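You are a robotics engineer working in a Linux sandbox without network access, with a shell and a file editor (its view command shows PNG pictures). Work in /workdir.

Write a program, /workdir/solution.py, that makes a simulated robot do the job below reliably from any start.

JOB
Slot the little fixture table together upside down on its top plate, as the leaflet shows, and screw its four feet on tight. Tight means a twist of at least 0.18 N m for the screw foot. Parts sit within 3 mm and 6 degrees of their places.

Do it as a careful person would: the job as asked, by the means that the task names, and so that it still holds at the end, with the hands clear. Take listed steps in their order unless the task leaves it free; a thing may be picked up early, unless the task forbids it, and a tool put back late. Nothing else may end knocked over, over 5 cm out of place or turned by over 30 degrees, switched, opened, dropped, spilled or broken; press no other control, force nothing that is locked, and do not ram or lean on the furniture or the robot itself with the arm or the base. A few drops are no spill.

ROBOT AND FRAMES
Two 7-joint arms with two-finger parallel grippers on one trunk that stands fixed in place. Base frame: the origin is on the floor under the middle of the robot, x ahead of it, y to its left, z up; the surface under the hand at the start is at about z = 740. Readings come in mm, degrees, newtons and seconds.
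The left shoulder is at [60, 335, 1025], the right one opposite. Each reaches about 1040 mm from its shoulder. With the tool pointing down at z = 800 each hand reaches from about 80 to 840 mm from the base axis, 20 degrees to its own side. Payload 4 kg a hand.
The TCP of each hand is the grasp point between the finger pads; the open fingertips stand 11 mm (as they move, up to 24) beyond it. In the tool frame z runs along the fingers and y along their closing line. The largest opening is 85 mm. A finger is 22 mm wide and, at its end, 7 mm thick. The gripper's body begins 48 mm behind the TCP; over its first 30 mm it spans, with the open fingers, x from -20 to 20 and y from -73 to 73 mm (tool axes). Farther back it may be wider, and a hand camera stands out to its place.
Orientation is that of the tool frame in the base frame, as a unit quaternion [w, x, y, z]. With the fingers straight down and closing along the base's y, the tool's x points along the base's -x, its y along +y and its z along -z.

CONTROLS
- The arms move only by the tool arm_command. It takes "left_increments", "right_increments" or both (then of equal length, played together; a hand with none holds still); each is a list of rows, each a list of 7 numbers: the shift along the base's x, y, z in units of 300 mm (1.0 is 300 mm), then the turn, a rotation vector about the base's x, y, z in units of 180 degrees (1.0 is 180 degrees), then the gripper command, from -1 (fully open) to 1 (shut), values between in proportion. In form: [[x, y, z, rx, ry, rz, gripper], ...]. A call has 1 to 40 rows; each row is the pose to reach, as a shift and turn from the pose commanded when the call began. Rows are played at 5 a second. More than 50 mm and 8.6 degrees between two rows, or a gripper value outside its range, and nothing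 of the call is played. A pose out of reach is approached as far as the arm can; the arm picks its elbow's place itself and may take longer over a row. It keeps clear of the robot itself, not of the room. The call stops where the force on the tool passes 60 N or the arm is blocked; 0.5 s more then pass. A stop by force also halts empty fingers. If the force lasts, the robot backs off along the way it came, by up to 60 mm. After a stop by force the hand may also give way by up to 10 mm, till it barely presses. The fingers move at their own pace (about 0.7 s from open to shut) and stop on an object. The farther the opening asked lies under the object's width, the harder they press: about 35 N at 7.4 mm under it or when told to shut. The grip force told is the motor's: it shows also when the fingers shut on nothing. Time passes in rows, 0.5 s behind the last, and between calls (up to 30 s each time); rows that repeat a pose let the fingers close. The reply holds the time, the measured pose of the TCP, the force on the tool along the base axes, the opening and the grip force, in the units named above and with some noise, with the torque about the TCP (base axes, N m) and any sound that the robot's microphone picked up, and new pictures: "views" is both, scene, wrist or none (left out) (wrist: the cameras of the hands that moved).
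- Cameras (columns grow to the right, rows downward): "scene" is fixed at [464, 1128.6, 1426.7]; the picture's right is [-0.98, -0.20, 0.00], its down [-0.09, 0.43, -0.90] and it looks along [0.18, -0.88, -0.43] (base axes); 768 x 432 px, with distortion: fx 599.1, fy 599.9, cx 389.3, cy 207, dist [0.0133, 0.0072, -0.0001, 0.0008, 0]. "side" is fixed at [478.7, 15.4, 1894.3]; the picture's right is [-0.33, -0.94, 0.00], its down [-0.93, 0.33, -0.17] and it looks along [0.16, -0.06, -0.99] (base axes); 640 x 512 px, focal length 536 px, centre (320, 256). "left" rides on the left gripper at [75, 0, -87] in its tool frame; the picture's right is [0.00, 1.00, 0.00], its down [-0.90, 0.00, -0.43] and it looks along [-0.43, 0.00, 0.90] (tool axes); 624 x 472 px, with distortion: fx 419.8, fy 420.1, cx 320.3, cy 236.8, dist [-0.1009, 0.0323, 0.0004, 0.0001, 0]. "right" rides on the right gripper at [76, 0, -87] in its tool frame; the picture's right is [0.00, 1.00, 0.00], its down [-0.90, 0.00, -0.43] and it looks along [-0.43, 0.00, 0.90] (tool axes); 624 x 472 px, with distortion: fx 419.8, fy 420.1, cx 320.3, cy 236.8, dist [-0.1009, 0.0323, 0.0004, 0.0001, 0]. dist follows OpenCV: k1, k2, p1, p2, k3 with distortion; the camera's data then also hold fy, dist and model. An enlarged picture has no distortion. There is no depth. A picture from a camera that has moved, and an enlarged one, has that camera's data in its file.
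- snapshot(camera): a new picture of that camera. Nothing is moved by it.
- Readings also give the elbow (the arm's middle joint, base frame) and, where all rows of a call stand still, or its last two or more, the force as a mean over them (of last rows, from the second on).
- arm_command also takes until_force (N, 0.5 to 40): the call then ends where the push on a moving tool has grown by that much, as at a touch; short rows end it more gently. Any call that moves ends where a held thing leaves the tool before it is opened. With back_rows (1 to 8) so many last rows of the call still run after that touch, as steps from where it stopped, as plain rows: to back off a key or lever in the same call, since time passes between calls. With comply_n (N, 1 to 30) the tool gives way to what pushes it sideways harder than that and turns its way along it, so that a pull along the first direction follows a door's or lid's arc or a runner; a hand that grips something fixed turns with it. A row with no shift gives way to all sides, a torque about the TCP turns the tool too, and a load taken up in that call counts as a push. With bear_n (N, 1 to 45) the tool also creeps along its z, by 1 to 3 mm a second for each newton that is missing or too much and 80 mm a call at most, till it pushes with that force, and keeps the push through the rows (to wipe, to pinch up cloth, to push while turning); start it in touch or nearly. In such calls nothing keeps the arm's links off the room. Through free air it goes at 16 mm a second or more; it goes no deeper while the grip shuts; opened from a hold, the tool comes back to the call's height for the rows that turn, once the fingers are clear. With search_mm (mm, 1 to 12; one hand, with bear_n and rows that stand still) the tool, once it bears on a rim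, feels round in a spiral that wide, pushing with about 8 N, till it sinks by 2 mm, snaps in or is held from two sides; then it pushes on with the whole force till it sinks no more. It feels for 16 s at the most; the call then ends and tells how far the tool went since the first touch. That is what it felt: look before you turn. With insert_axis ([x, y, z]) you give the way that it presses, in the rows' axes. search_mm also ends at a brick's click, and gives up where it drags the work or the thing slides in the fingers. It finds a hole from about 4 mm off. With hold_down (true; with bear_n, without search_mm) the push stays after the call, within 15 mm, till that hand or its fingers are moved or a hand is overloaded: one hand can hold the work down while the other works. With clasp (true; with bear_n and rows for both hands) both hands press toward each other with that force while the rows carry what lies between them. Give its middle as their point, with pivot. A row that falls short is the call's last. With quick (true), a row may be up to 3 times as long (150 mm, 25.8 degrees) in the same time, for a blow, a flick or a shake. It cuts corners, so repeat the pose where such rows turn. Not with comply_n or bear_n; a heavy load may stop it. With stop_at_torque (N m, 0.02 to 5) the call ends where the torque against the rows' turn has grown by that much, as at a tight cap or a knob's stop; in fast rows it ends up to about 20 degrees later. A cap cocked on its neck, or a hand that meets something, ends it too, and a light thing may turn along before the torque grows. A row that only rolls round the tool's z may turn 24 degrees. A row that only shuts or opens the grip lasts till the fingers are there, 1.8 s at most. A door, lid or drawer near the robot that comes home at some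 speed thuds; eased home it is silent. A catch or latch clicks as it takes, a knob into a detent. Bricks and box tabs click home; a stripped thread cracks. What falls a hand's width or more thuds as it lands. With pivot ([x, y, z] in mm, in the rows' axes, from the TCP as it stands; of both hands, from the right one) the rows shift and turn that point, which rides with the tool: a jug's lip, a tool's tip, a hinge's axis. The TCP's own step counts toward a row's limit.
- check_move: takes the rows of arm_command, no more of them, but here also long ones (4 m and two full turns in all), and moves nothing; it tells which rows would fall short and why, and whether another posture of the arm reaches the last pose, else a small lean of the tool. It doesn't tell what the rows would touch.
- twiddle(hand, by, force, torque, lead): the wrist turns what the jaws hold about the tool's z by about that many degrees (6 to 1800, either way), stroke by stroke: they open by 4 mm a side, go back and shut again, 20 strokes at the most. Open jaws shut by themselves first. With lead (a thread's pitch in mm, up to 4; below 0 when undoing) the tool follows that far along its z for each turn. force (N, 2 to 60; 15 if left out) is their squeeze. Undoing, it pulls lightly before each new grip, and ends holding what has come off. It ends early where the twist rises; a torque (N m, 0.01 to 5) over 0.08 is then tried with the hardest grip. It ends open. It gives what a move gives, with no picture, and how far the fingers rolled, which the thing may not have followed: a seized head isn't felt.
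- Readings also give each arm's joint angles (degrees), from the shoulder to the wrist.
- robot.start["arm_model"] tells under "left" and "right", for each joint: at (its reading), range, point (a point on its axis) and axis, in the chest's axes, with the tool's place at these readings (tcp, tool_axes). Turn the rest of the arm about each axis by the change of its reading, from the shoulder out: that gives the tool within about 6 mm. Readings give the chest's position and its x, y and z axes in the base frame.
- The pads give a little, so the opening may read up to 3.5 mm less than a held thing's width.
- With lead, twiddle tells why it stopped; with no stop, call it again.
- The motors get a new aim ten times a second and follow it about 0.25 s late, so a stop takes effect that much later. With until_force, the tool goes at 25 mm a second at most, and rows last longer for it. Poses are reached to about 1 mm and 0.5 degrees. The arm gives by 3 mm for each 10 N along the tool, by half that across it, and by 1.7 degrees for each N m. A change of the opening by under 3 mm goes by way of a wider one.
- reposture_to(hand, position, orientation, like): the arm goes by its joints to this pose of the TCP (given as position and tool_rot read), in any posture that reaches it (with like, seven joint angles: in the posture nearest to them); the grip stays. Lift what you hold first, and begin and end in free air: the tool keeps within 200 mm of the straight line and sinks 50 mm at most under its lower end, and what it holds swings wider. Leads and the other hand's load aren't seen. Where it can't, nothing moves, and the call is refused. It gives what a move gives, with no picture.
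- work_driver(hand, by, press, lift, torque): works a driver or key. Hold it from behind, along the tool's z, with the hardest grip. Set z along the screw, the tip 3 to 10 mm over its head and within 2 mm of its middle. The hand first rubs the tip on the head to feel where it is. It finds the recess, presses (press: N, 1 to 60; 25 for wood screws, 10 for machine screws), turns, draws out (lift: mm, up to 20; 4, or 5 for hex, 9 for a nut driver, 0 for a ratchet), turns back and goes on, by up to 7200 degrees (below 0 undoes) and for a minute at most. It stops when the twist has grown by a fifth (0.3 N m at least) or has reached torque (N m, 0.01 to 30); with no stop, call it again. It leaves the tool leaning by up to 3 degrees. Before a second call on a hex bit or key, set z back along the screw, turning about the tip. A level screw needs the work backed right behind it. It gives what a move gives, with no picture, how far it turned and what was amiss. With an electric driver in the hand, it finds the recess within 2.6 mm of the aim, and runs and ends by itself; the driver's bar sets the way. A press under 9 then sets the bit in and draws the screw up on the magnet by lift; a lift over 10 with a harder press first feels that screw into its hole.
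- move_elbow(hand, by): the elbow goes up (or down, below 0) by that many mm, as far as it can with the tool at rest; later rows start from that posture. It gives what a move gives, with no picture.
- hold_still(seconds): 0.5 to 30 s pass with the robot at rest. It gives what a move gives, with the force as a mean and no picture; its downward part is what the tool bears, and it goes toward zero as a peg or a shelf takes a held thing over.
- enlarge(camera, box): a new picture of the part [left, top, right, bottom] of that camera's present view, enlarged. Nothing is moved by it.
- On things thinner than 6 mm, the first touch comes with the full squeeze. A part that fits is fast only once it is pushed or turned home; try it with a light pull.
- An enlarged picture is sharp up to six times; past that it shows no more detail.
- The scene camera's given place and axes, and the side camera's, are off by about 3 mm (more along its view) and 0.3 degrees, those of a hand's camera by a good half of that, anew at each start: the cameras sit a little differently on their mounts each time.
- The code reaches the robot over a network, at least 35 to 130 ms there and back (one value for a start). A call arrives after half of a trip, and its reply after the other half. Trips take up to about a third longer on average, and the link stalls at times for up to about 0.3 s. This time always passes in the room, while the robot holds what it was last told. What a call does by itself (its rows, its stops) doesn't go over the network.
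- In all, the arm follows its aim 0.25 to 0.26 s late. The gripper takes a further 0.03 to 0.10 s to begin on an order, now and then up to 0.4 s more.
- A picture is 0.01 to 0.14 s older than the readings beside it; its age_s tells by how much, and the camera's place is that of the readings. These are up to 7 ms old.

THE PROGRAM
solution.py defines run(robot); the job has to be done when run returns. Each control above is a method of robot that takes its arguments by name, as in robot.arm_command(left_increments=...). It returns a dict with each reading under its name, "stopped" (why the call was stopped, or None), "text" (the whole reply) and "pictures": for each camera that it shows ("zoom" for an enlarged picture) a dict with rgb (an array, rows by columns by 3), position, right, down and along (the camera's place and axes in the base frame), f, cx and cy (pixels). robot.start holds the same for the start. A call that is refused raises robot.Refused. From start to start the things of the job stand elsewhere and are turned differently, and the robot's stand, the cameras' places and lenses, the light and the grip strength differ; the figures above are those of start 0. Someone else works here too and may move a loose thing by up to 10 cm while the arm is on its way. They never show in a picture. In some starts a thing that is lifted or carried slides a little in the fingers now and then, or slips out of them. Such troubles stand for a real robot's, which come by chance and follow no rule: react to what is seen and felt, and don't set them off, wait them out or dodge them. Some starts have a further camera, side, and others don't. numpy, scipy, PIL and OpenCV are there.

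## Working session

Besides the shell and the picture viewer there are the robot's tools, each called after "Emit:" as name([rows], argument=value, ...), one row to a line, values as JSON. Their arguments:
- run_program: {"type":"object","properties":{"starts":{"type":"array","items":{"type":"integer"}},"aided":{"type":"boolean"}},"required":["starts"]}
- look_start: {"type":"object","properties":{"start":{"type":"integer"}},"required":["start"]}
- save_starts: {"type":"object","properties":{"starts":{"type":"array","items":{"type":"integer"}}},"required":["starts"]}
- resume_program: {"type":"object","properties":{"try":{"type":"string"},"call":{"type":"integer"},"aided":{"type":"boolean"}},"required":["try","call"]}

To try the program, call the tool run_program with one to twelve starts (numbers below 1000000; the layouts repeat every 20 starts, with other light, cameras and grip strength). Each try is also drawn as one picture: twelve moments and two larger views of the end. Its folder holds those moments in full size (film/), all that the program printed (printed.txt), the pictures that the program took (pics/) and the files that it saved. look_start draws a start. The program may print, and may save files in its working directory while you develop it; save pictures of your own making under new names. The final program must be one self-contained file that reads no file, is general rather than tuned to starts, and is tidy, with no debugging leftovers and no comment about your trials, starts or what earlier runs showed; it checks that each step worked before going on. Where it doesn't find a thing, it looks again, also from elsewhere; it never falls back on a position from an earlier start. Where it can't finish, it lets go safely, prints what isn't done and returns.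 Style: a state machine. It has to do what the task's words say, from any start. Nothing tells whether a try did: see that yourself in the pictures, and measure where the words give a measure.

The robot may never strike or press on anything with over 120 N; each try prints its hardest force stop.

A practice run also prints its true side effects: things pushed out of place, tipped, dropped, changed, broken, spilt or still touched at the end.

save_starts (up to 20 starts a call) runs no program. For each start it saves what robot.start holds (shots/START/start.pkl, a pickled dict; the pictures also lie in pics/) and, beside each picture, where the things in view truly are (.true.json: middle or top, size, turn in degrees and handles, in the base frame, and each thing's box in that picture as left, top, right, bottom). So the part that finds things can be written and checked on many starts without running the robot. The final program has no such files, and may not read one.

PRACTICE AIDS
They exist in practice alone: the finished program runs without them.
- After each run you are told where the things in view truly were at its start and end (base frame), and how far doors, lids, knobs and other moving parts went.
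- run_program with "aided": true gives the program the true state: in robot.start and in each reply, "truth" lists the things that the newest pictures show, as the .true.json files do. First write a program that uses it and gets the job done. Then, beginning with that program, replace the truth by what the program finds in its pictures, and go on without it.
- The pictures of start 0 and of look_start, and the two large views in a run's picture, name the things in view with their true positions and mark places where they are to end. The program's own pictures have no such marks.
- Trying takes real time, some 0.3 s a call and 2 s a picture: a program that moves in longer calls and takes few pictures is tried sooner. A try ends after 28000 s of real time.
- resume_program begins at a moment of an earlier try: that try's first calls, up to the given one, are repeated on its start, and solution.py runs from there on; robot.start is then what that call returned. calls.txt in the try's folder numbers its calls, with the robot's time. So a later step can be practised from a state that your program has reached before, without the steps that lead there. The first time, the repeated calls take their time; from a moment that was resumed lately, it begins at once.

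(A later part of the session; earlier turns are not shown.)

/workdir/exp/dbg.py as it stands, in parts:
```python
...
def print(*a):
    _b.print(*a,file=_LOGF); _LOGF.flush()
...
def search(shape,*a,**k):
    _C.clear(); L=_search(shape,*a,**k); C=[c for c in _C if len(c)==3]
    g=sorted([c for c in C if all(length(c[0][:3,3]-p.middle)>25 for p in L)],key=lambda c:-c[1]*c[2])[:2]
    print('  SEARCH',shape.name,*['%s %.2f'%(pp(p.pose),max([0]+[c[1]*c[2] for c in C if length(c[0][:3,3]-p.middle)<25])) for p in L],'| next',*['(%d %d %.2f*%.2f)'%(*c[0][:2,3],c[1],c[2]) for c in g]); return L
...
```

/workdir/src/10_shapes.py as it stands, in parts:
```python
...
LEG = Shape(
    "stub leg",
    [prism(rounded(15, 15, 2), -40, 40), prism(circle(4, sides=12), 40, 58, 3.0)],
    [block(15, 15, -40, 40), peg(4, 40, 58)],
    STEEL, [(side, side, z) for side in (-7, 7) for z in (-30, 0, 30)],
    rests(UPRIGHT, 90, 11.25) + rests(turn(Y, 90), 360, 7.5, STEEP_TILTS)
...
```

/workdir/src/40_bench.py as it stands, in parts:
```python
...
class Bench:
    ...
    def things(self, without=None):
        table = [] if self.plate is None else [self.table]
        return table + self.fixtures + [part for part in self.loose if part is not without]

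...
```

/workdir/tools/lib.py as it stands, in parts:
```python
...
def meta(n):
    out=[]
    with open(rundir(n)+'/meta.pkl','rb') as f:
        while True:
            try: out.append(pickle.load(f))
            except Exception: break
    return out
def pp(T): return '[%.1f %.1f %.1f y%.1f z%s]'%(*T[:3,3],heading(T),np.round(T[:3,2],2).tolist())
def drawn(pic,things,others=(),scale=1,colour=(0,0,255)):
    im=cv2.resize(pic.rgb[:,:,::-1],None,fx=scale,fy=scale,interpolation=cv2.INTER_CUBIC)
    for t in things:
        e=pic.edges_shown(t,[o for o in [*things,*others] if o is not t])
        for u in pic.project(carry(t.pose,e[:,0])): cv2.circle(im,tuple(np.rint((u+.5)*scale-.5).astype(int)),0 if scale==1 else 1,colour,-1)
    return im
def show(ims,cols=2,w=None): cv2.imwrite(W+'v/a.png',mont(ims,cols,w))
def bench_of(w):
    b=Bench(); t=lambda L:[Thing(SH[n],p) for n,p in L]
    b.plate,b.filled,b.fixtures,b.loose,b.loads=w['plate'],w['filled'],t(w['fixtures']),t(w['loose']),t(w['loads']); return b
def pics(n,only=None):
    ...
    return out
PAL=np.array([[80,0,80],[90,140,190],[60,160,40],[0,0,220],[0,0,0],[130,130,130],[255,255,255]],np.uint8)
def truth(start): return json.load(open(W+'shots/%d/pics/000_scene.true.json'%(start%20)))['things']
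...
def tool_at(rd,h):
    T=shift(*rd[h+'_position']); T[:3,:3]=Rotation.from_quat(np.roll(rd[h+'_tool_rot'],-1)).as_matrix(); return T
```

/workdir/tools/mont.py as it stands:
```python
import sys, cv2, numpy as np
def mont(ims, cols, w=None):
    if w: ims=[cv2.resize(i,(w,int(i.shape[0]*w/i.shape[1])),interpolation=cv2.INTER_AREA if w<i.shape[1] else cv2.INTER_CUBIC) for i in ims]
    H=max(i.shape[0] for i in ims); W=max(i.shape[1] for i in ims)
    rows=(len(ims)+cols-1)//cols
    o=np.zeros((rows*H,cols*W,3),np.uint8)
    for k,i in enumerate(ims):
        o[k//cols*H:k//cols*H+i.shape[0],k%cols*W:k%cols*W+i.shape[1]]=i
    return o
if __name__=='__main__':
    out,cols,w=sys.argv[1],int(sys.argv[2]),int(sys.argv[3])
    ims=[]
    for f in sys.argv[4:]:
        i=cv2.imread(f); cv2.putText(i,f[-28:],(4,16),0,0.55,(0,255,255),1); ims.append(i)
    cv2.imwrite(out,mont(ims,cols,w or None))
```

```bash
cd /workdir; grep Mem /tmp/ps.txt | sort -k3 -n | tail -1; cat > tools/sum <<'E'
#!/usr/bin/env python3
"sum RUN [START..]: setbacks with the plan before and the searches after"
import sys,glob,re
for d in sorted(glob.glob('/workdir/runs/%03d_*'%int(sys.argv[1]))) if sys.argv[1].isdigit() else sys.argv[1:2]:
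    if sys.argv[2:] and d.split('start')[-1] not in sys.argv[2:]: continue
    print('==',d.split('/')[-1]); plan=n='';last=''; S=[]
    for l in open(d+'/log.txt'):
        l=re.sub(r'(\d)\.\d(?=[ \]])',r'\1',l.strip())
        if l.startswith('#'): n=l.split()[0]
        if l.startswith('SEARCH'): S=[s for s in S if s[:12]!=l[:12]]+[l]
        if l.startswith('STATE choose'):
            if last:
                for s in S: print('    ',s[:170])
            S=[]
        if l.startswith('PLAN'):
            plan=l
            if 'MEET' in l and st=='deliver': print('  ',l[:150]); plan=''
        if l.startswith('STATE'): st=l.split()[1]
        if re.search('Setback|Not done|Error|File |WARN|out of reach|reposture|heard',l):
            if plan and 'Setback' in l: print('  ',plan[:150]); plan=''
            if l!=last: print(n,st,l[:110] if l[0]!='#' else l.split(']')[-1][:100])
            last=l
E
tools/sum 21
```

```text
Mem:            3984        2615        1162          13         439        1369
== 021_start0
== 021_start10
   PLAN screw foot [672 -557 749 y-149 t180>54] right grasp [0 0 -16 y-135] c0 MEET [600 -140 950 y179 t85>83]
#658 fetch Setback: the screw foot is no longer where it was seen.
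     SEARCH screw foot [672 -557 749 y179 t180>22] 0.83 | next (588 -6 0.51*0.80) (551 -100 0.57*0.71)
   PLAN screw foot [672 -557 749 y179 t180>22] right grasp [0 0 -16 y180] c0 MEET [600 140 950 y162 t99>83]
     SEARCH screw foot [672 -557 749 y-150 t180>47] 0.85 | next (556 4 0.58*0.86) (589 -91 0.62*0.76)
   PLAN screw foot [672 -557 749 y-150 t180>47] right grasp [0 0 -16 y-150] c0 MEET [600 -140 950 y179 t85>83]
     SEARCH screw foot [672 -557 749 y-150 t180>55] 0.73 | next (587 -21 0.53*0.84) (587 -21 0.49*0.90)
   PLAN screw foot [672 -557 749 y-150 t180>55] right grasp [0 0 -16 y-150] c0 MEET [600 -140 950 y179 t85>83]
     SEARCH screw foot [672 -557 749 y-150 t180>3] 0.87 | next (554 -12 0.48*0.96) (586 -22 0.53*0.86)
   PLAN screw foot [672 -557 749 y-150 t180>3] right grasp [0 0 -16 y-150] c0 MEET [600 -140 950 y179 t85>83]
     SEARCH screw foot [672 -557 749 y-152 t180>74] 0.85 | next (587 -91 0.63*0.88) (587 -27 0.59*0.87)
   PLAN screw foot [672 -557 749 y-152 t180>74] right grasp [0 0 -16 y-150] c0 MEET [600 -140 950 y179 t85>83]
     SEARCH screw foot [672 -557 749 y-150 t180>87] 0.85 | next (587 -22 0.61*0.88) (587 -29 0.58*0.78)
   PLAN screw foot [672 -558 749 y-150 t180>156] right grasp [0 0 -16 y-150] c0 MEET [600 -140 950 y179 t85>83]
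== 021_start11
   PLAN screw foot [602 -230 752 y29 t10>119] right grasp [3 2 19 y30 t156>-150] c1 rest [588 -556 750 y-30]
#73 fetch Setback: the screw foot is no longer where it was seen.
     SEARCH stub leg [856 69 755 y-99 t90>-62] 0.66 [858 7 755 y47 t90>-28] 0.53 | next (917 -653 0.43*1.00) (1012 -315 0.25*1.00)
     SEARCH screw foot [602 -229 750 y31] 0.62 | next (722 -556 0.76*0.99) (639 -525 0.42*0.59)
   PLAN screw foot [602 -230 750 y31] right grasp [3 5 18 y60 t144>-120] c2 rest [588 -556 750 y-15]
#124 choose Setback: no hand can take the stub leg.
     SEARCH stub leg [856 69 755 y77 t90>-62] 0.69 [858 8 755 y173 t90>-28] 0.57 | next (880 20 0.33*0.76) (571 196 0.42*0.51)
     SEARCH stub leg [856 68 755 y-176 t90>-62] 0.69 [858 8 755 y137 t90>-27] 0.62 | next (568 171 0.41*0.58) (879 23 0.33*0.70)
     SEARCH stub leg [855 69 755 y-90 t90>-62] 0.65 [858 7 755 y167 t92>-28] 0.57 | next (1011 -337 0.27*1.00) (1011 -322 0.27*1.00)
     SEARCH stub leg [855 69 755 y144 t90>-61] 0.72 [859 7 755 y-28 t90>-28] 0.61 | next (568 211 0.49*0.57) (567 191 0.56*0.50)
     SEARCH stub leg [856 69 755 y-58 t90>-62] 0.70 [858 7 755 y-62 t90>-28] 0.58 | next (801 -656 0.42*0.80) (879 23 0.34*0.72)
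     SEARCH stub leg [856 68 755 y-76 t90>-62] 0.67 [858 7 755 y-48 t89>-28] 0.60 | next (1015 -303 0.43*1.00) (1012 -346 0.37*1.00)
#318 finish Not done: 4 x long rib not fitted.
#318 finish Not done: 5 x cross rib not fitted.
#318 finish Not done: 4 x stub leg not fitted.
#318 finish Not done: 2 x tie bar not fitted.
#318 finish Not done: 4 x screw foot not fitted.
== 021_start12
   PLAN long rib [680 249 778 y0] left grasp [0 0 20 y0 t180>0] c0 seat
#166 fetch Setback: the long rib slipped out of the left hand.
     SEARCH long rib [668 -60 769 y90] 0.71 | next (668 -92 0.59*0.95) (668 -107 0.59*0.96)
     SEARCH stub leg [550 424 755 y-97 t90>121] 0.63 | next (685 0 0.53*0.51) (687 -19 0.52*0.52)
     SEARCH screw foot [494 -490 756 y-1 t46>172] 0.56 | next (683 -16 0.58*0.73) (684 -59 0.52*0.77)
#449 set_down  34 heard: thud stopped in row 19 (left hand): the held thing left the tool
   PLAN stub leg [551 425 755 y-81 t90>121] left grasp [-14 0 16 y-180 t125>-0] c2 rest [620 244 792 y60]
#449 set_down Setback: the stub leg slipped out of the left hand.
     SEARCH stub leg [698 386 755 y-175 t90>1] 0.58 | next (559 -98 0.65*0.48) (557 -104 0.55*0.54)
     SEARCH screw foot [494 -490 756 y1 t46>172] 0.55 | next (555 -100 0.51*0.78) (550 -104 0.48*0.79)
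   PLAN stub leg [619 244 767 y90 t90>-90] right grasp [-14 0 16 y-180 t125>-0] c2 rest [652 180 792 y-15]
#540 set_down Setback: the stub leg slipped out of the right hand.
     SEARCH stub leg [656 177 792 y77] 0.81 | next (558 -98 0.61*0.47) (687 -101 0.63*0.45)
     SEARCH screw foot [494 -490 756 y0 t46>173] 0.54 | next (683 -15 0.54*0.68) (683 -111 0.54*0.67)
#875 start_thread  48 heard: thud stopped in row 14 (right hand): the held thing left the tool
   PLAN screw foot [620 -412 762 y-30] right grasp [0 0 16 y45 t180>45] c0 seat
#875 start_thread Setback: the screw foot slipped out of the right hand.
     SEARCH screw foot [604 -298 762 y29] 0.77 | next (683 -19 0.52*0.72) (683 -18 0.53*0.67)
== 021_start17
   PLAN long rib [701 395 778 y-4] left grasp [0 0 20 y0 t180>0] c0 seat
#141 fetch Setback: the long rib slipped out of the left hand.
     SEARCH screw foot [588 -378 750 y150] 0.76 | next (781 -409 0.55*0.63) (682 -409 0.54*0.64)
   PLAN stub leg [579 480 792 y69] left grasp [0 0 31 y-90 t180>90] c0 seat
#379 fetch Setback: the stub leg is no longer where it was seen.
   PLAN stub leg [554 566 780 y75] left grasp [0 0 31 y-90 t180>90] c0 seat
#439 fetch Setback: the stub leg slipped out of the left hand.
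     SEARCH stub leg [553 564 780 y77] 0.64 | next (541 147 0.57*0.60) (543 179 0.59*0.48)
   PLAN screw foot [587 -378 750 y150] right grasp [0 0 16 y-60 t180>120] c0 seat
#699 start_thread Setback: arm_command was refused: row 2 steps farther than a row can; nothing moved.
== 021_start3
   PLAN stub leg [545 197 755 y117 t90>-98] left grasp [-14 0 16 y-0 t125>-0] c2 rest [780 532 780 y90]
#75 fetch Setback: the stub leg slipped out of the left hand.
     SEARCH stub leg [848 248 755 y48 t90>10] 0.59 [545 197 755 y102 t90>-94] 0.55 | next (616 -19 0.43*0.37) (564 354 0.42*0.37)
   PLAN stub leg [847 249 755 y56 t90>8] left grasp [-22 -4 5 y-170 t65>10] c5 MEET [600 0 950 y178 t96>-73]
   PLAN long rib [680 399 778 y0] left grasp [0 0 20 y0 t180>0] c0 seat
#180 slot_in Setback: the long rib slipped out of the left hand.
     SEARCH long rib [666 89 748 y90 t90>180] 0.90 | next (666 43 0.53*1.00) (666 43 0.51*1.00)
   PLAN long rib [667 89 748 y90 t90>180] left grasp [0 -22 0 y180 t90>90] c0 MEET [600 -140 950 y-170 t46>-7]
   PLAN long rib [679 365 778 y-0] left grasp [0 0 20 y0 t180>0] c0 seat
     SEARCH long rib [682 381 772 y-0 t91>90] 0.93 | next (694 79 0.64*0.33) (694 95 0.65*0.32)
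   PLAN long rib [682 381 772 y-0 t91>90] left grasp [2 -24 0 y12 t90>102] c0 MEET [690 140 950 y60 t101>-162]
   PLAN cross rib [634 -220 774 y0] right grasp [0 0 20 y0 t180>0] c0 seat
#385 fetch Setback: the cross rib slipped out of the right hand.
   PLAN cross rib [634 -150 774 y0] left grasp [-1 0 21 y0 t170>0] c0 seat
#483 fetch Setback: the cross rib slipped out of the left hand.
#824 start_thread  54 heard: thud stopped in row 10 (right hand): the held thing left the tool
   PLAN screw foot [552 -409 750 y-1] right grasp [0 0 16 y45 t180>45] c0 seat
#824 start_thread Setback: the screw foot slipped out of the right hand.
     SEARCH screw foot [521 -422 750 y58] 0.72 | next (571 52 0.48*0.94) (572 51 0.51*0.85)
== 021_start7
#15 survey  103 right hand out of reach, approached as far as the arm can: row 11 (row 11: joint 6, 7 at its en
#16 survey  105 right hand out of reach, approached as far as the arm can: row 2 (row 2: joint 6, 7 at its end 
#41 survey Setback: the left hand does not get where it should.
     SEARCH stub leg [684 258 792 y-5] 0.76 [617 293 792 y71] 0.74 [894 -55 780 y7] 0.73 [550 203 780 y79] 0.70 | next (845 120 0.41*0.45) (827 124 0.46*0.38)
     SEARCH screw foot [637 -572 750 y59] 0.83 | next (996 -708 0.27*1.00) (919 -529 0.40*0.56)
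   PLAN stub leg [684 259 792 y-5] left grasp [0 0 31 y0 t180>0] c0 seat
#500 fetch Setback: the stub leg is no longer where it was seen.
   PLAN stub leg [684 258 792 y-6] left grasp [0 0 31 y0 t180>0] c0 seat
   PLAN stub leg [684 258 792 y-7] left grasp [0 0 31 y0 t180>0] c0 seat
   PLAN screw foot [673 -495 762 y61] right grasp [0 0 16 y-60 t180>120] c0 seat
#705 fetch Setback: the screw foot slipped out of the right hand.
#707 finish Not done: 4 x screw foot not fitted.
== 021_start9
   PLAN long rib [683 253 778 y1] left grasp [-1 0 21 y0 t170>0] c0 seat
#140 slot_in Setback: the right hand does not get where it should.
#140 recover Setback: there is no place for the long rib.
#140 finish Not done: 3 x long rib not fitted.
#140 finish Not done: 5 x cross rib not fitted.
#140 finish Not done: 4 x stub leg not fitted.
#140 finish Not done: 2 x tie bar not fitted.
#140 finish Not done: 4 x screw foot not fitted.
```

```bash
cd /workdir; cat > tools/at <<'E'
#!/bin/bash
# at RUN START from to : log lines between these calls
awk -v a=$3 -v b=$4 '/^ +#[0-9]+/{n=substr($1,2)+0} n>=a&&n<=b' /workdir/runs/$(printf %03d $1)_start$2/log.txt | grep -v "picture$\|  thing\|STATE" | sed 's/  */ /g;s/\[ /[/g;s/ hand out of reach, approached as far as the arm can/ OOR/' | cut -c1-${5:-200}
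E
chmod +x tools/at; tools/at 21 9 130 140 330; echo; tools/at 21 7 13 17 330; tools/at 21 7 29 42 330; echo; tools/at 21 17 690 699; tools/at 21 12 535 541;  tools/at 21 7 499 500; tools/at 21 17 378 379; tools/at 21 10 657 658; tools/at 21 11 72 73; grep -n draw_near runs/021_start7/log.txt
```

```text
 #130 l t327 until_=9 n=13 [681.4 253.6 799. ] F [0 1 0] Tz 0.02 w 22.1 J [13 50 10 77 -10 44 -1] -31
 #131 l t328 n=2 [681.2 253.5 798.8] F [-1 -1 0] Tz 0.03 w 4.0 J [13 50 10 77 -10 44 -1] -31
 #132 l t330 n=5 [681. 253.6 843.4] F [0 0 -3] Tz -0.05 w 4.0 J [13 47 11 75 -9 49 -2] -29
 #133 r t339 n=37 [400.2 -500.2 999.9] F [0 0 0] Tz -0.03 w 85.2 J [-41 14 -17 100 4 67 22] 4
 #134 l t343 n=20 [686.3 -6.2 810.5] F [2 0 -3] Tz -0.02 w 4.0 J [21 66 -13 39 3 70 64] 59
 #135 r t351 n=35 [548.6 -56.2 890.1] F [0 0 0] Tz 0.01 w 85.2 J [83 49 66 129 38 -33 130] 65
 #136 r t355 n=14 [548.7 -55.5 1039.8] F [0 0 0] Tz -0.02 w 85.2 J [75 15 45 118 57 7 129] 105
 #137 r t360 [400.1 -499.7 1040.2] F [-1 0 0] Tz -0.01 w 85.2 J [-28 11 -2 96 0 73 27] 6
 #138 r t368 n=35 [548.2 -53.8 891.1] F [0 0 1] Tz 0.0 w 85.2 J [81 46 62 129 32 -31 137] 65
 #139 r t372 n=14 [548.3 -55.8 1039. ] F [1 0 0] Tz -0.01 w 85.2 J [80 16 51 118 48 4 137] 104
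 #140 r t378 [400.1 -500.3 1039.9] F [0 0 0] Tz -0.02 w 85.2 J [-29 11 -3 96 0 73 26] 5
Setback: the right hand does not get where it should.
Setback: there is no place for the long rib.
Setback: there is no place for the long rib.
Setback: there is no place for the long rib.
Setback: there is no place for the long rib.
Setback: there is no place for the long rib.
Setback: there is no place for the long rib.
Setback: there is no place for the long rib.
Setback: there is no place for the long rib.
Not done: 3 x long rib not fitted.
Not done: 5 x cross rib not fitted.
Not done: 4 x stub leg not fitted.
Not done: 2 x tie bar not fitted.
Not done: 4 x screw foot not fitted.

 #13 l t19 n=9 [676.8 521.3 1041. ] F [0 0 1] Tz -0.02 w 85.1 J [-43 29 -30 86 3 34 19] 7
 #15 r t22 n=29 [519.8 -426.5 1020.7] F [-1 0 0] Tz 0.01 w 85.4 J [28 68 123 92 -72 117 -176] 103 right OOR: row 11 (row 11: joint 6, 7 at its end (1 is at the shoulder); short by 3.0 mm and 3.0 degrees)
 #16 r t24 n=3 [517.6 -426.8 1030.3] F [0 1 0] Tz 0.0 w 85.4 J [28 67 123 92 -72 118 -175] 105 right OOR: row 2 (row 2: joint 6, 7 at its end (1 is at the shoulder); short by 11.0 mm and 0.0 degrees)
 #17 r t34 [400.1 -500. 1039.8] F [0 0 0] Tz 0.03 w 85.4 J [-29 11 -2 96 0 74 26] 6
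 table True 0.86 [749.9 -111.1 746.0 y-0] 
 #30 l t58 n=18 [717.1 -48.4 962.1] F [0 1 0] Tz 0.0 w 85.1 J [12 63 -46 32 23 74 70] 75
 #32 l t61 n=9 [691.6 -106.2 863.4] F [0 0 -1] Tz 0.04 w 85.1 J [32 61 -25 51 46 56 42] 42
 #34 l t65 n=16 [669.5 -119.1 957.7] F [-1 1 0] Tz -0.03 w 85.1 J [39 53 -12 47 33 62 -34] -38
 #36 l t68 n=8 [623.1 -94. 854.9] F [0 0 0] Tz -0.04 w 85.1 J [80 60 51 96 53 -1 -94] -112
 #37 l t72 n=17 [622.9 -97.1 1039.9] F [0 0 0] Tz -0.01 w 85.1 J [65 34 23 86 47 28 -64] -81
 #38 l t78 [399.8 500.6 1039.9] F [1 0 2] Tz 0.02 w 85.1 J [-30 11 -4 96 0 74 26] 6
 #39 l t82 n=20 [624.1 -98.8 856. ] F [0 0 0] Tz 0.0 w 85.1 J [80 60 50 95 37 0 -78] -111
 #40 l t86 n=17 [622.9 -96.5 1041.1] F [-1 0 0] Tz 0.02 w 85.1 J [69 35 30 86 41 26 -60] -81
 #41 l t93 [399.7 500.7 1039.8] F [1 -1 0] Tz -0.01 w 85.1 J [-29 11 -2 95 0 74 26] 6
Setback: the left hand does not get where it should.
 #42 l t95 n=8 [495.8 602.8 1070.1] F [0 0 1] Tz -0.02 w 85.1 J [-41 16 -1 88 -16 60 46] 24

 #690 r t1410 n=2 [553.7 -29.2 859.1] F [3 -2 0] Tz -0.03 w 33.7 J [24 48 -10 69 5 66 126] 115
 table True 0.80 [605.4 90.5 745.8 y-0] [-0.2 -0. -0.1]
 hold 0.76 0.76 0.75 [-0.1 -0. 0.1 -0. 0. 0. ]
 #693 r t1411 n=2 [553.7 -29.2 859.3] F [4 -1 -1] Tz -0.01 w 33.7 J [24 48 -10 69 5 66 126] 115
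 table True 0.80 [605.3 90.7 745.8 y-0] [-0. 0.2 0.1]
 hold 0.76 0.74 0.73 [0.1 -0. -0.1 0. 0. 0. ]
 #696 r t1412 n=2 [553.6 -29.3 859.8] F [3 -2 -1] Tz -0.02 w 33.7 J [24 48 -10 69 5 66 126] 115
 table True 0.82 [605.2 90.5 745.8 y0] [-0.1 -0.2 0.1]
 hold 0.76 0.74 0.73 [-0.1 0. 0. 0. 0. 0. ]
 #699 r t1414 until_=5 n=7 [553.9 -29.5 858.8] F [1 0 1] Tz 0.01 w 33.7 J [24 48 -11 68 5 66 127] 116 stopped in row 4 (right hand): touch
Setback: arm_command was refused: row 2 steps farther than a row can; nothing moved.
 part stub leg True 0.81 0.83 [-1. -0.4 -0. -0. 0. 0.9]
 #536 r t1191 until_=9 n=13 [619.6 227.9 780.6] F [0 0 0] Tz -0.02 w 48.3 J [17 83 -68 45 46 51 41] 64
 #537 r t1193 n=2 [619.6 227.9 780.9] F [0 0 0] Tz 0.01 w 30.1 J [17 83 -68 45 46 51 41] 64
 #538 r t1194 n=5 [619. 228.6 826.4] F [1 0 -2] Tz 0.0 w 30.1 J [18 79 -68 44 44 55 40] 61
 PLAN stub leg [619.2 244.8 767.0 y90 t90>-90] right grasp [-14.5 0.0 16.9 y-180 t125>-0] c2.5 rest [652.0 180.0 792.0 y-15]
 #539 r t1199 n=20 [642.1 185.2 849.2] F [0 -1 16] Tz -0.01 w 30.1 J [51 73 -28 48 90 75 68] 69
 #540 r t1201 n=19 [637.7 185. 915.6] F [0 0 0] Tz 0.02 w 0.2 J [50 67 -31 47 87 78 75] 76 stopped in row 9 (right hand): the held thing left the tool
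Setback: the stub leg slipped out of the right hand.
 #541 r t1202 n=2 [637.4 185.1 914. ] F [0 1 0] Tz 0.02 w 18.1 J [50 68 -31 47 87 78 75] 76
 #499 l t1029 n=12 [683. 258.2 879.2] F [-1 0 0] Tz 0.01 w 47.9 J [9 51 7 57 -6 72 2] -13
 part stub leg False 0.59 0.59 [0. 0. 0. 0. 0. 0.]
Setback: the stub leg is no longer where it was seen.
 #378 l t753 n=13 [580.2 480. 881.5] F [-1 1 0] Tz -0.02 w 48.5 J [-23 40 -11 80 8 60 31] 18
 part stub leg False 0.60 0.60 [0. 0. 0. 0. 0. 0.]
Setback: the stub leg is no longer where it was seen.
 #657 r t1366 n=14 [671.2 -556.4 824.3] F [0 0 0] Tz 0.03 w 52.0 J [-16 58 11 53 -10 69 11] -6
 part screw foot False 0.74 0.74 [0. 0. 0. 0. 0. 0.]
Setback: the screw foot is no longer where it was seen.
 #72 r t209 n=14 [611.9 -195. 820. ] F [0 0 0] Tz -0.02 w 52.1 J [24 62 -3 53 24 86 25] 16
 part screw foot False 0.61 0.61 [0. 0. 0. -0. 0. -0.]
Setback: the screw foot is no longer where it was seen.
290:STATE draw_near #208 seat 0 t480 real608 cpu109 mem348
304:STATE draw_near #219 seat 0 t519 real628 cpu111 mem348
318:STATE draw_near #230 seat 0 t559 real648 cpu112 mem348
```

```bash
cd /workdir; cat > tools/col <<'E'
#!/usr/bin/env python3
"col W run:start:n ... : pictures with overlay and colour maps"
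exec(open('/workdir/tools/lib.py').read())
ims=[]
for a in sys.argv[2:]:
    r,s,n=map(int,a.split(':')); p=pics((r,s),[n])[n]
    ims+= [drawn(p,p.bench.things()+p.bench.loads), PAL[p.colours]]
show(ims[::2]+ims[1::2],len(ims)//2,int(sys.argv[1]))
E
chmod +x tools/col; sed -i 's/\[255,255,255\]\],np.uint8/[255,255,255],[180,255,255]],np.uint8/' tools/lib.py; tools/col 420 21:7:500 21:17:379 21:10:658 21:11:73
```

```text
(no output)
```

View /workdir/v/a.png

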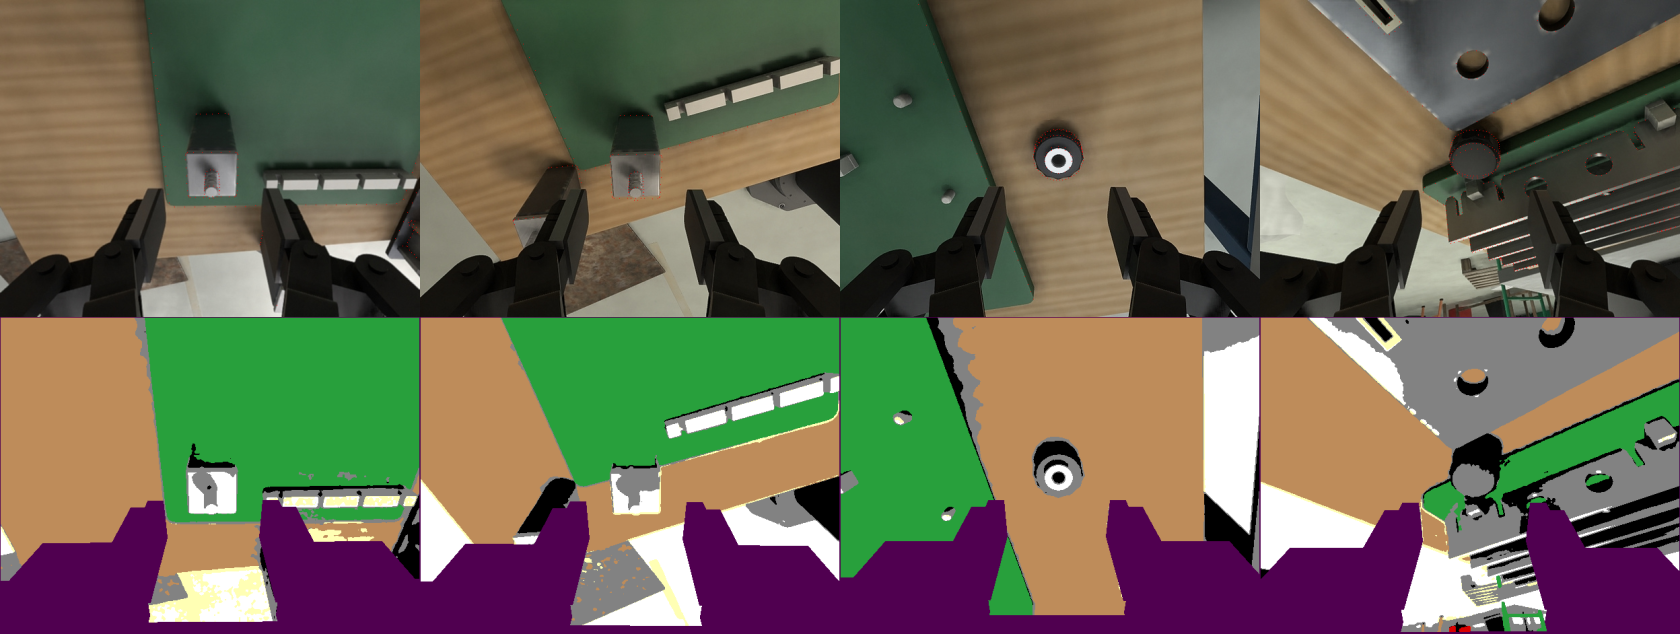

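```bash
cd /workdir; tools/at 21 17 655 689 150; echo; tools/at 21 7 208 242 150 | grep -v "n=7 \|n=[0-9]* \[.* 9[0-9][0-9]\.\?[0-9 ]*\] F"; cat > /tmp/a.py <<'E'
exec(open('/workdir/tools/lib.py').read())
M=meta((21,12)); n=539
rd=[d for k,i,d in M if k=='call' and i==n][0]; T=tool_at(rd,'right')
b=bench_of([d for k,i,d in M if k=='state' and i<=n][-1]['world'])
print(n,pp(T),rd['right_torque'],rd['right_force'],rd['right_elbow'],rd['left_position'])
for k,i,d in M:
    if k=='pic' and 534<=i<=545 and d['truth']: print(i,[(t['centre'],t['tilt']) for t in d['truth'] if 'leg' in t['name']])
    if k=='call' and 536<=i<=541 and d.get('truth'): print(i,[(t['centre'],t['tilt']) for t in d['truth'] if 'leg' in t['name']])
print([(t.shape.name,pp(t.pose)) for t in b.things() if t.shape is LEG], pp(b.plate), b.filled)
E
python3 /tmp/a.py
```

```text
 #655 l t1352 stop_a=0.12 n=11 [672. 204.9 860.6] F [-1 0 1] Tz 0.05 w 33.9 J [-8 63 -55 57 48 80 92] 103
 #656 l t1356 n=12 [671.8 203.3 861.2] F [0 0 0] Tz 0.01 w 45.7 J [32 59 53 61 -44 78 -69] -107
 #657 l t1357 n=2 [671.6 203.5 860.9] F [0 0 0] Tz 0.01 w 33.8 J [32 59 53 61 -44 78 -69] -107
 #658 l t1361 stop_a=0.12 n=11 [671.5 205.4 860. ] F [-3 0 0] Tz 0.02 w 33.8 J [-8 62 -53 58 46 79 93] 103
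 #659 l t1366 n=12 [671.9 204.3 860.4] F [-1 1 0] Tz 0.0 w 45.9 J [34 61 58 61 -48 80 -67] -107
 #660 l t1367 n=2 [671.5 204.3 860.5] F [0 1 1] Tz 0.0 w 34.1 J [34 60 58 61 -48 80 -67] -107
 #661 l t1369 stop_a=0.12 n=11 [672.2 204.5 860.2] F [1 1 1] Tz -0.15 w 34.1 J [12 52 0 59 0 69 -18] -31 stopped in row 6 (left hand): the torque grew
 #662 l t1370 n=3 [671.3 203.8 860.4] F [-2 -1 1] Tz 0.12 w 34.1 J [12 52 0 60 1 68 -16] -29
 #663 l t1372 n=3 [671.3 203.8 860.4] F [0 0 1] Tz 0.16 w 34.1 J [11 52 -1 60 1 68 -13] -26
 #664 l t1373 n=3 [671.3 203.7 860.4] F [0 0 0] Tz 0.18 w 34.1 J [11 52 -2 60 2 68 -10] -23
 #665 l t1374 n=3 [671.3 203.8 860.4] F [-1 0 0] Tz 0.17 w 34.0 J [11 52 -2 60 2 68 -8] -20
 #666 l t1375 n=3 [671.4 203.9 860.4] F [0 0 -1] Tz 0.14 w 34.0 J [10 52 -3 60 3 68 -5] -17
 #667 l t1376 n=3 [671.9 203.7 860.4] F [0 0 -1] Tz 0.16 w 33.4 J [10 52 -4 59 3 69 -2] -14
 #668 l t1377 n=3 [671.8 203.7 860.4] F [0 0 0] Tz 0.22 w 32.8 J [10 52 -4 59 4 69 0] -11
 #669 l t1378 n=3 [671.9 203.7 860.4] F [1 0 0] Tz 0.24 w 32.8 J [9 52 -5 59 4 68 3] -8
 #670 l t1380 n=3 [672. 203.6 860.4] F [1 0 0] Tz 0.36 w 32.8 J [9 52 -6 59 5 69 5] -5
 #671 l t1381 n=3 [671.8 203.4 860.4] F [0 0 0] Tz 0.25 w 32.8 J [9 52 -6 59 5 69 6] -5
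 #672 l t1382 n=3 [672. 203.5 860.4] F [0 0 0] Tz 0.46 w 32.8 J [9 52 -6 59 6 69 8] -2
 #673 l t1383 n=3 [671.9 203.7 860.4] F [2 -2 0] Tz 0.39 w 32.8 J [9 52 -7 60 6 68 9] -1
 #674 l t1384 n=2 [671.6 203.9 860.1] F [-1 0 0] Tz -0.01 w 52.1 J [9 52 -7 59 6 69 10] -1
 #675 l t1386 n=6 [671.5 204.2 910.5] F [0 0 0] Tz -0.03 w 52.1 J [9 50 -7 55 6 76 10] 0
 seated 16 True 0.73 [-0.1 -0.1 -0.1 -0. -2.3 -0. ]
 PLAN screw foot [587.9 -378.4 750.0 y150] right grasp [0.0 0.0 16.6 y-60 t180>120] c0.0 seat
 #678 r t1392 n=15 [589.7 -374.3 822.3] F [-1 -1 0] Tz 0.0 w 51.9 J [1 43 10 86 -8 51 101] 72
 part screw foot True 0.72 0.70 [0.3 1. -0. 0. 0. -0. ]
 #680 r t1395 until_=9 n=14 [587.9 -376. 766. ] F [0 0 1] Tz 0.05 w 51.9 J [0 48 8 88 -8 44 102] 69
 #681 r t1396 n=2 [587.9 -376.1 766.2] F [0 -1 0] Tz -0.01 w 33.7 J [0 48 8 88 -8 44 102] 69
 #682 r t1398 n=5 [587.4 -377.6 811. ] F [0 0 -2] Tz -0.02 w 33.7 J [0 44 8 87 -7 49 101] 72
 #683 r t1402 n=18 [536.7 -21.9 889.6] F [0 0 0] Tz -0.01 w 33.7 J [28 43 -9 73 7 64 122] 109
 #684 l t1406 n=15 [615.9 121.7 941. ] F [-1 0 0] Tz 0.01 w 85.3 J [-17 74 -40 44 -26 95 59] 64
 table True 0.82 [605.3 90.1 745.8 y-0] [0.1 0.7 0.3]
 hold 0.60 0.60 0.76 [14.7 -0. -13.9 -0. -9. 0. ]
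 #687 r t1408 n=7 [552.9 -28.5 863.8] F [-1 0 6] Tz 0.02 w 33.7 J [22 51 -12 64 2 72 129] 120
 table True 0.77 [605.6 90.5 745.8 y-0] [0.3 0.4 0.1]
 hold 0.74 0.75 0.74 [-0.5 -0. -0.1 -0. 4.7 0. ]

 part stub leg True 0.55 0.56 [0.2 -2.5 -0. -0. -0. 1.3]
 #209 l t487 n=21 [847.9 -11.1 785.9] F [-1 1 0] Tz 0.01 w 29.8 J [25 76 -16 29 38 50 -44] -45
 #210 l t489 until_=3 n=11 [850.5 -12.1 765.8] F [0 0 0] Tz 0.0 w 29.8 J [25 79 -16 28 38 49 -44] -45 stopped in row 10 (left hand): touch
 #211 r t494 n=18 [857.2 -213.2 787. ] F [0 -1 1] Tz 0.0 w 30.5 J [1 79 -52 27 58 67 -24] -18
 #212 r t496 until_=3 n=11 [858.7 -210.3 765.8] F [-1 0 0] Tz 0.01 w 30.5 J [1 81 -51 26 58 66 -24] -18 stopped in row 9 (right hand): touch
 #213 l t505 n=40 n=40 [702.2 -10.8 771.7] F [5 0 10] Tz -0.08 w 29.9 J [36 58 0 76 47 25 -75] -89
 #214 l t507 n=8 n=8 [697.7 -12.8 771.7] F [-4 1 7] Tz 0.03 w 29.9 J [35 58 -1 76 45 27 -73] -87
 #217 l t516 n=18 [398.3 500.3 1002.3] F [0 0 0] Tz 0.0 w 29.9 J [-50 14 -29 100 7 67 19] 5
 table True 0.27 0.24 0.98 0.98 0.33 0.53 [702.3 -105.3 745.9 y-5] [-47.9 5.1 -5. ]
 #220 r t524 n=14 [401.3 -498.1 1000. ] F [0 0 1] Tz 0.02 w 85.3 J [-77 34 -80 99 34 77 -10] 4
 #221 l t529 n=21 [814.7 -17.1 784.8] F [0 0 0] Tz 0.0 w 29.9 J [25 76 -17 27 29 58 -32] -33
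 #222 l t532 until_=3 n=11 [816. -15.6 766.1] F [0 0 1] Tz -0.03 w 29.9 J [25 77 -16 27 29 56 -32] -34 stopped in row 9 (left hand): touch
 #223 r t536 n=17 [803.3 -212.6 783.7] F [0 0 0] Tz 0.0 w 29.3 J [-5 71 -48 51 59 59 -42] -33
 #224 r t539 until_=3 n=11 [803.3 -212.4 765.8] F [0 0 0] Tz -0.04 w 29.3 J [-5 73 -48 51 61 58 -43] -34 stopped in row 9 (right hand): touch
 #225 l t547 n=38 n=38 [706.3 -6.6 771.9] F [-4 0 6] Tz 0.03 w 30.1 J [27 60 -10 67 32 36 -49] -59
 #228 l t555 n=18 [399.4 499.8 1000.9] F [0 0 0] Tz 0.01 w 29.6 J [-45 14 -23 100 6 67 21] 4
 table True 0.27 0.97 0.76 0.30 0.27 0.23 [633.4 -95.0 745.9 y-10] [-68.9 10.2 -4.7]
 #231 r t564 n=14 [402.5 -502.5 1003.7] F [0 0 0] Tz 0.02 w 85.2 J [-78 35 -81 98 35 78 -10] 5
 #232 l t568 n=20 [755.2 -16.4 785.5] F [1 -1 0] Tz -0.02 w 29.6 J [24 69 -17 41 26 56 -30] -32
 #233 l t571 until_=3 n=11 [756. -15.2 765.8] F [0 0 0] Tz -0.01 w 29.6 J [24 70 -17 42 26 54 -30] -33 stopped in row 9 (left hand): touch
 #234 r t575 n=16 [724. -215.1 789.5] F [-1 0 0] Tz 0.02 w 29.8 J [-8 62 -45 74 62 52 -61] -53
 #235 r t578 until_=3 n=11 [725.7 -214.7 765.6] F [0 0 0] Tz 0.0 w 29.8 J [-8 64 -45 74 64 50 -62] -54 stopped in row 10 (right hand): touch
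 #236 l t583 n=23 n=23 [709.5 -8. 768.4] F [1 0 0] Tz 0.02 w 29.6 J [24 63 -15 58 27 45 -36] -42
 #239 l t592 n=19 [400.1 497. 1002.3] F [0 0 0] Tz -0.02 w 29.6 J [-44 14 -22 100 5 67 21] 4
 table True 0.21 0.47 0.95 0.95 0.33 0.47 [583.8 -86.5 745.9 y-9] [-49.7 8.5 0.3]
539 [642.1 185.2 849.2 y163.7 z[0.8, -0.21, -0.55]] [-0.03, -0.15, -0.01] [-0.1, -1.4, 16.5] [321.5, -23.3, 1153.1] [398.6, 499.5, 1000.6]
535 [([619.0, 236.0, 767.0], 90), ([687.0, -175.0, 795.0], 0), ([558.0, -176.0, 795.0], 0), ([688.0, 53.0, 795.0], 0)]
536 [([619.0, 236.0, 767.0], 90), ([687.0, -175.0, 795.0], 0), ([558.0, -176.0, 795.0], 0), ([688.0, 53.0, 795.0], 0)]
537 [([619.0, 236.0, 767.0], 90), ([687.0, -175.0, 795.0], 0), ([558.0, -176.0, 795.0], 0), ([688.0, 53.0, 795.0], 0)]
538 [([619.0, 236.0, 812.0], 90), ([687.0, -175.0, 795.0], 0), ([558.0, -176.0, 795.0], 0), ([688.0, 53.0, 795.0], 0)]
539 [([655.0, 182.0, 802.0], 8), ([687.0, -175.0, 795.0], 0), ([558.0, -176.0, 795.0], 0), ([688.0, 53.0, 795.0], 0)]
540 [([657.0, 178.0, 801.0], 0), ([687.0, -175.0, 795.0], 0), ([558.0, -176.0, 795.0], 0), ([688.0, 53.0, 795.0], 0)]
541 [([657.0, 178.0, 801.0], 0), ([687.0, -175.0, 795.0], 0), ([558.0, -176.0, 795.0], 0), ([688.0, 53.0, 795.0], 0)]
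543 [([657.0, 178.0, 801.0], 0), ([687.0, -175.0, 795.0], 0), ([558.0, -176.0, 795.0], 0), ([688.0, 53.0, 795.0], 0)]
[] [622.4 -60.7 746.0 y-0.1 z[0.0, 0.0, 1.0]] frozenset({0, 1, 2, 3, 4, 5, 6, 7, 8, 9, 10, 11})
```

```bash
cd /workdir && wc -l src/*.py exp/dbg.py
```

```text
    81 src/00_head.py
   257 src/10_shapes.py
   111 src/15_hand.py
   237 src/20_vision.py
   210 src/30_arm.py
   322 src/40_bench.py
   160 src/50_plan.py
   117 src/55_moves.py
   499 src/60_job.py
   103 exp/dbg.py
  2097 total
```

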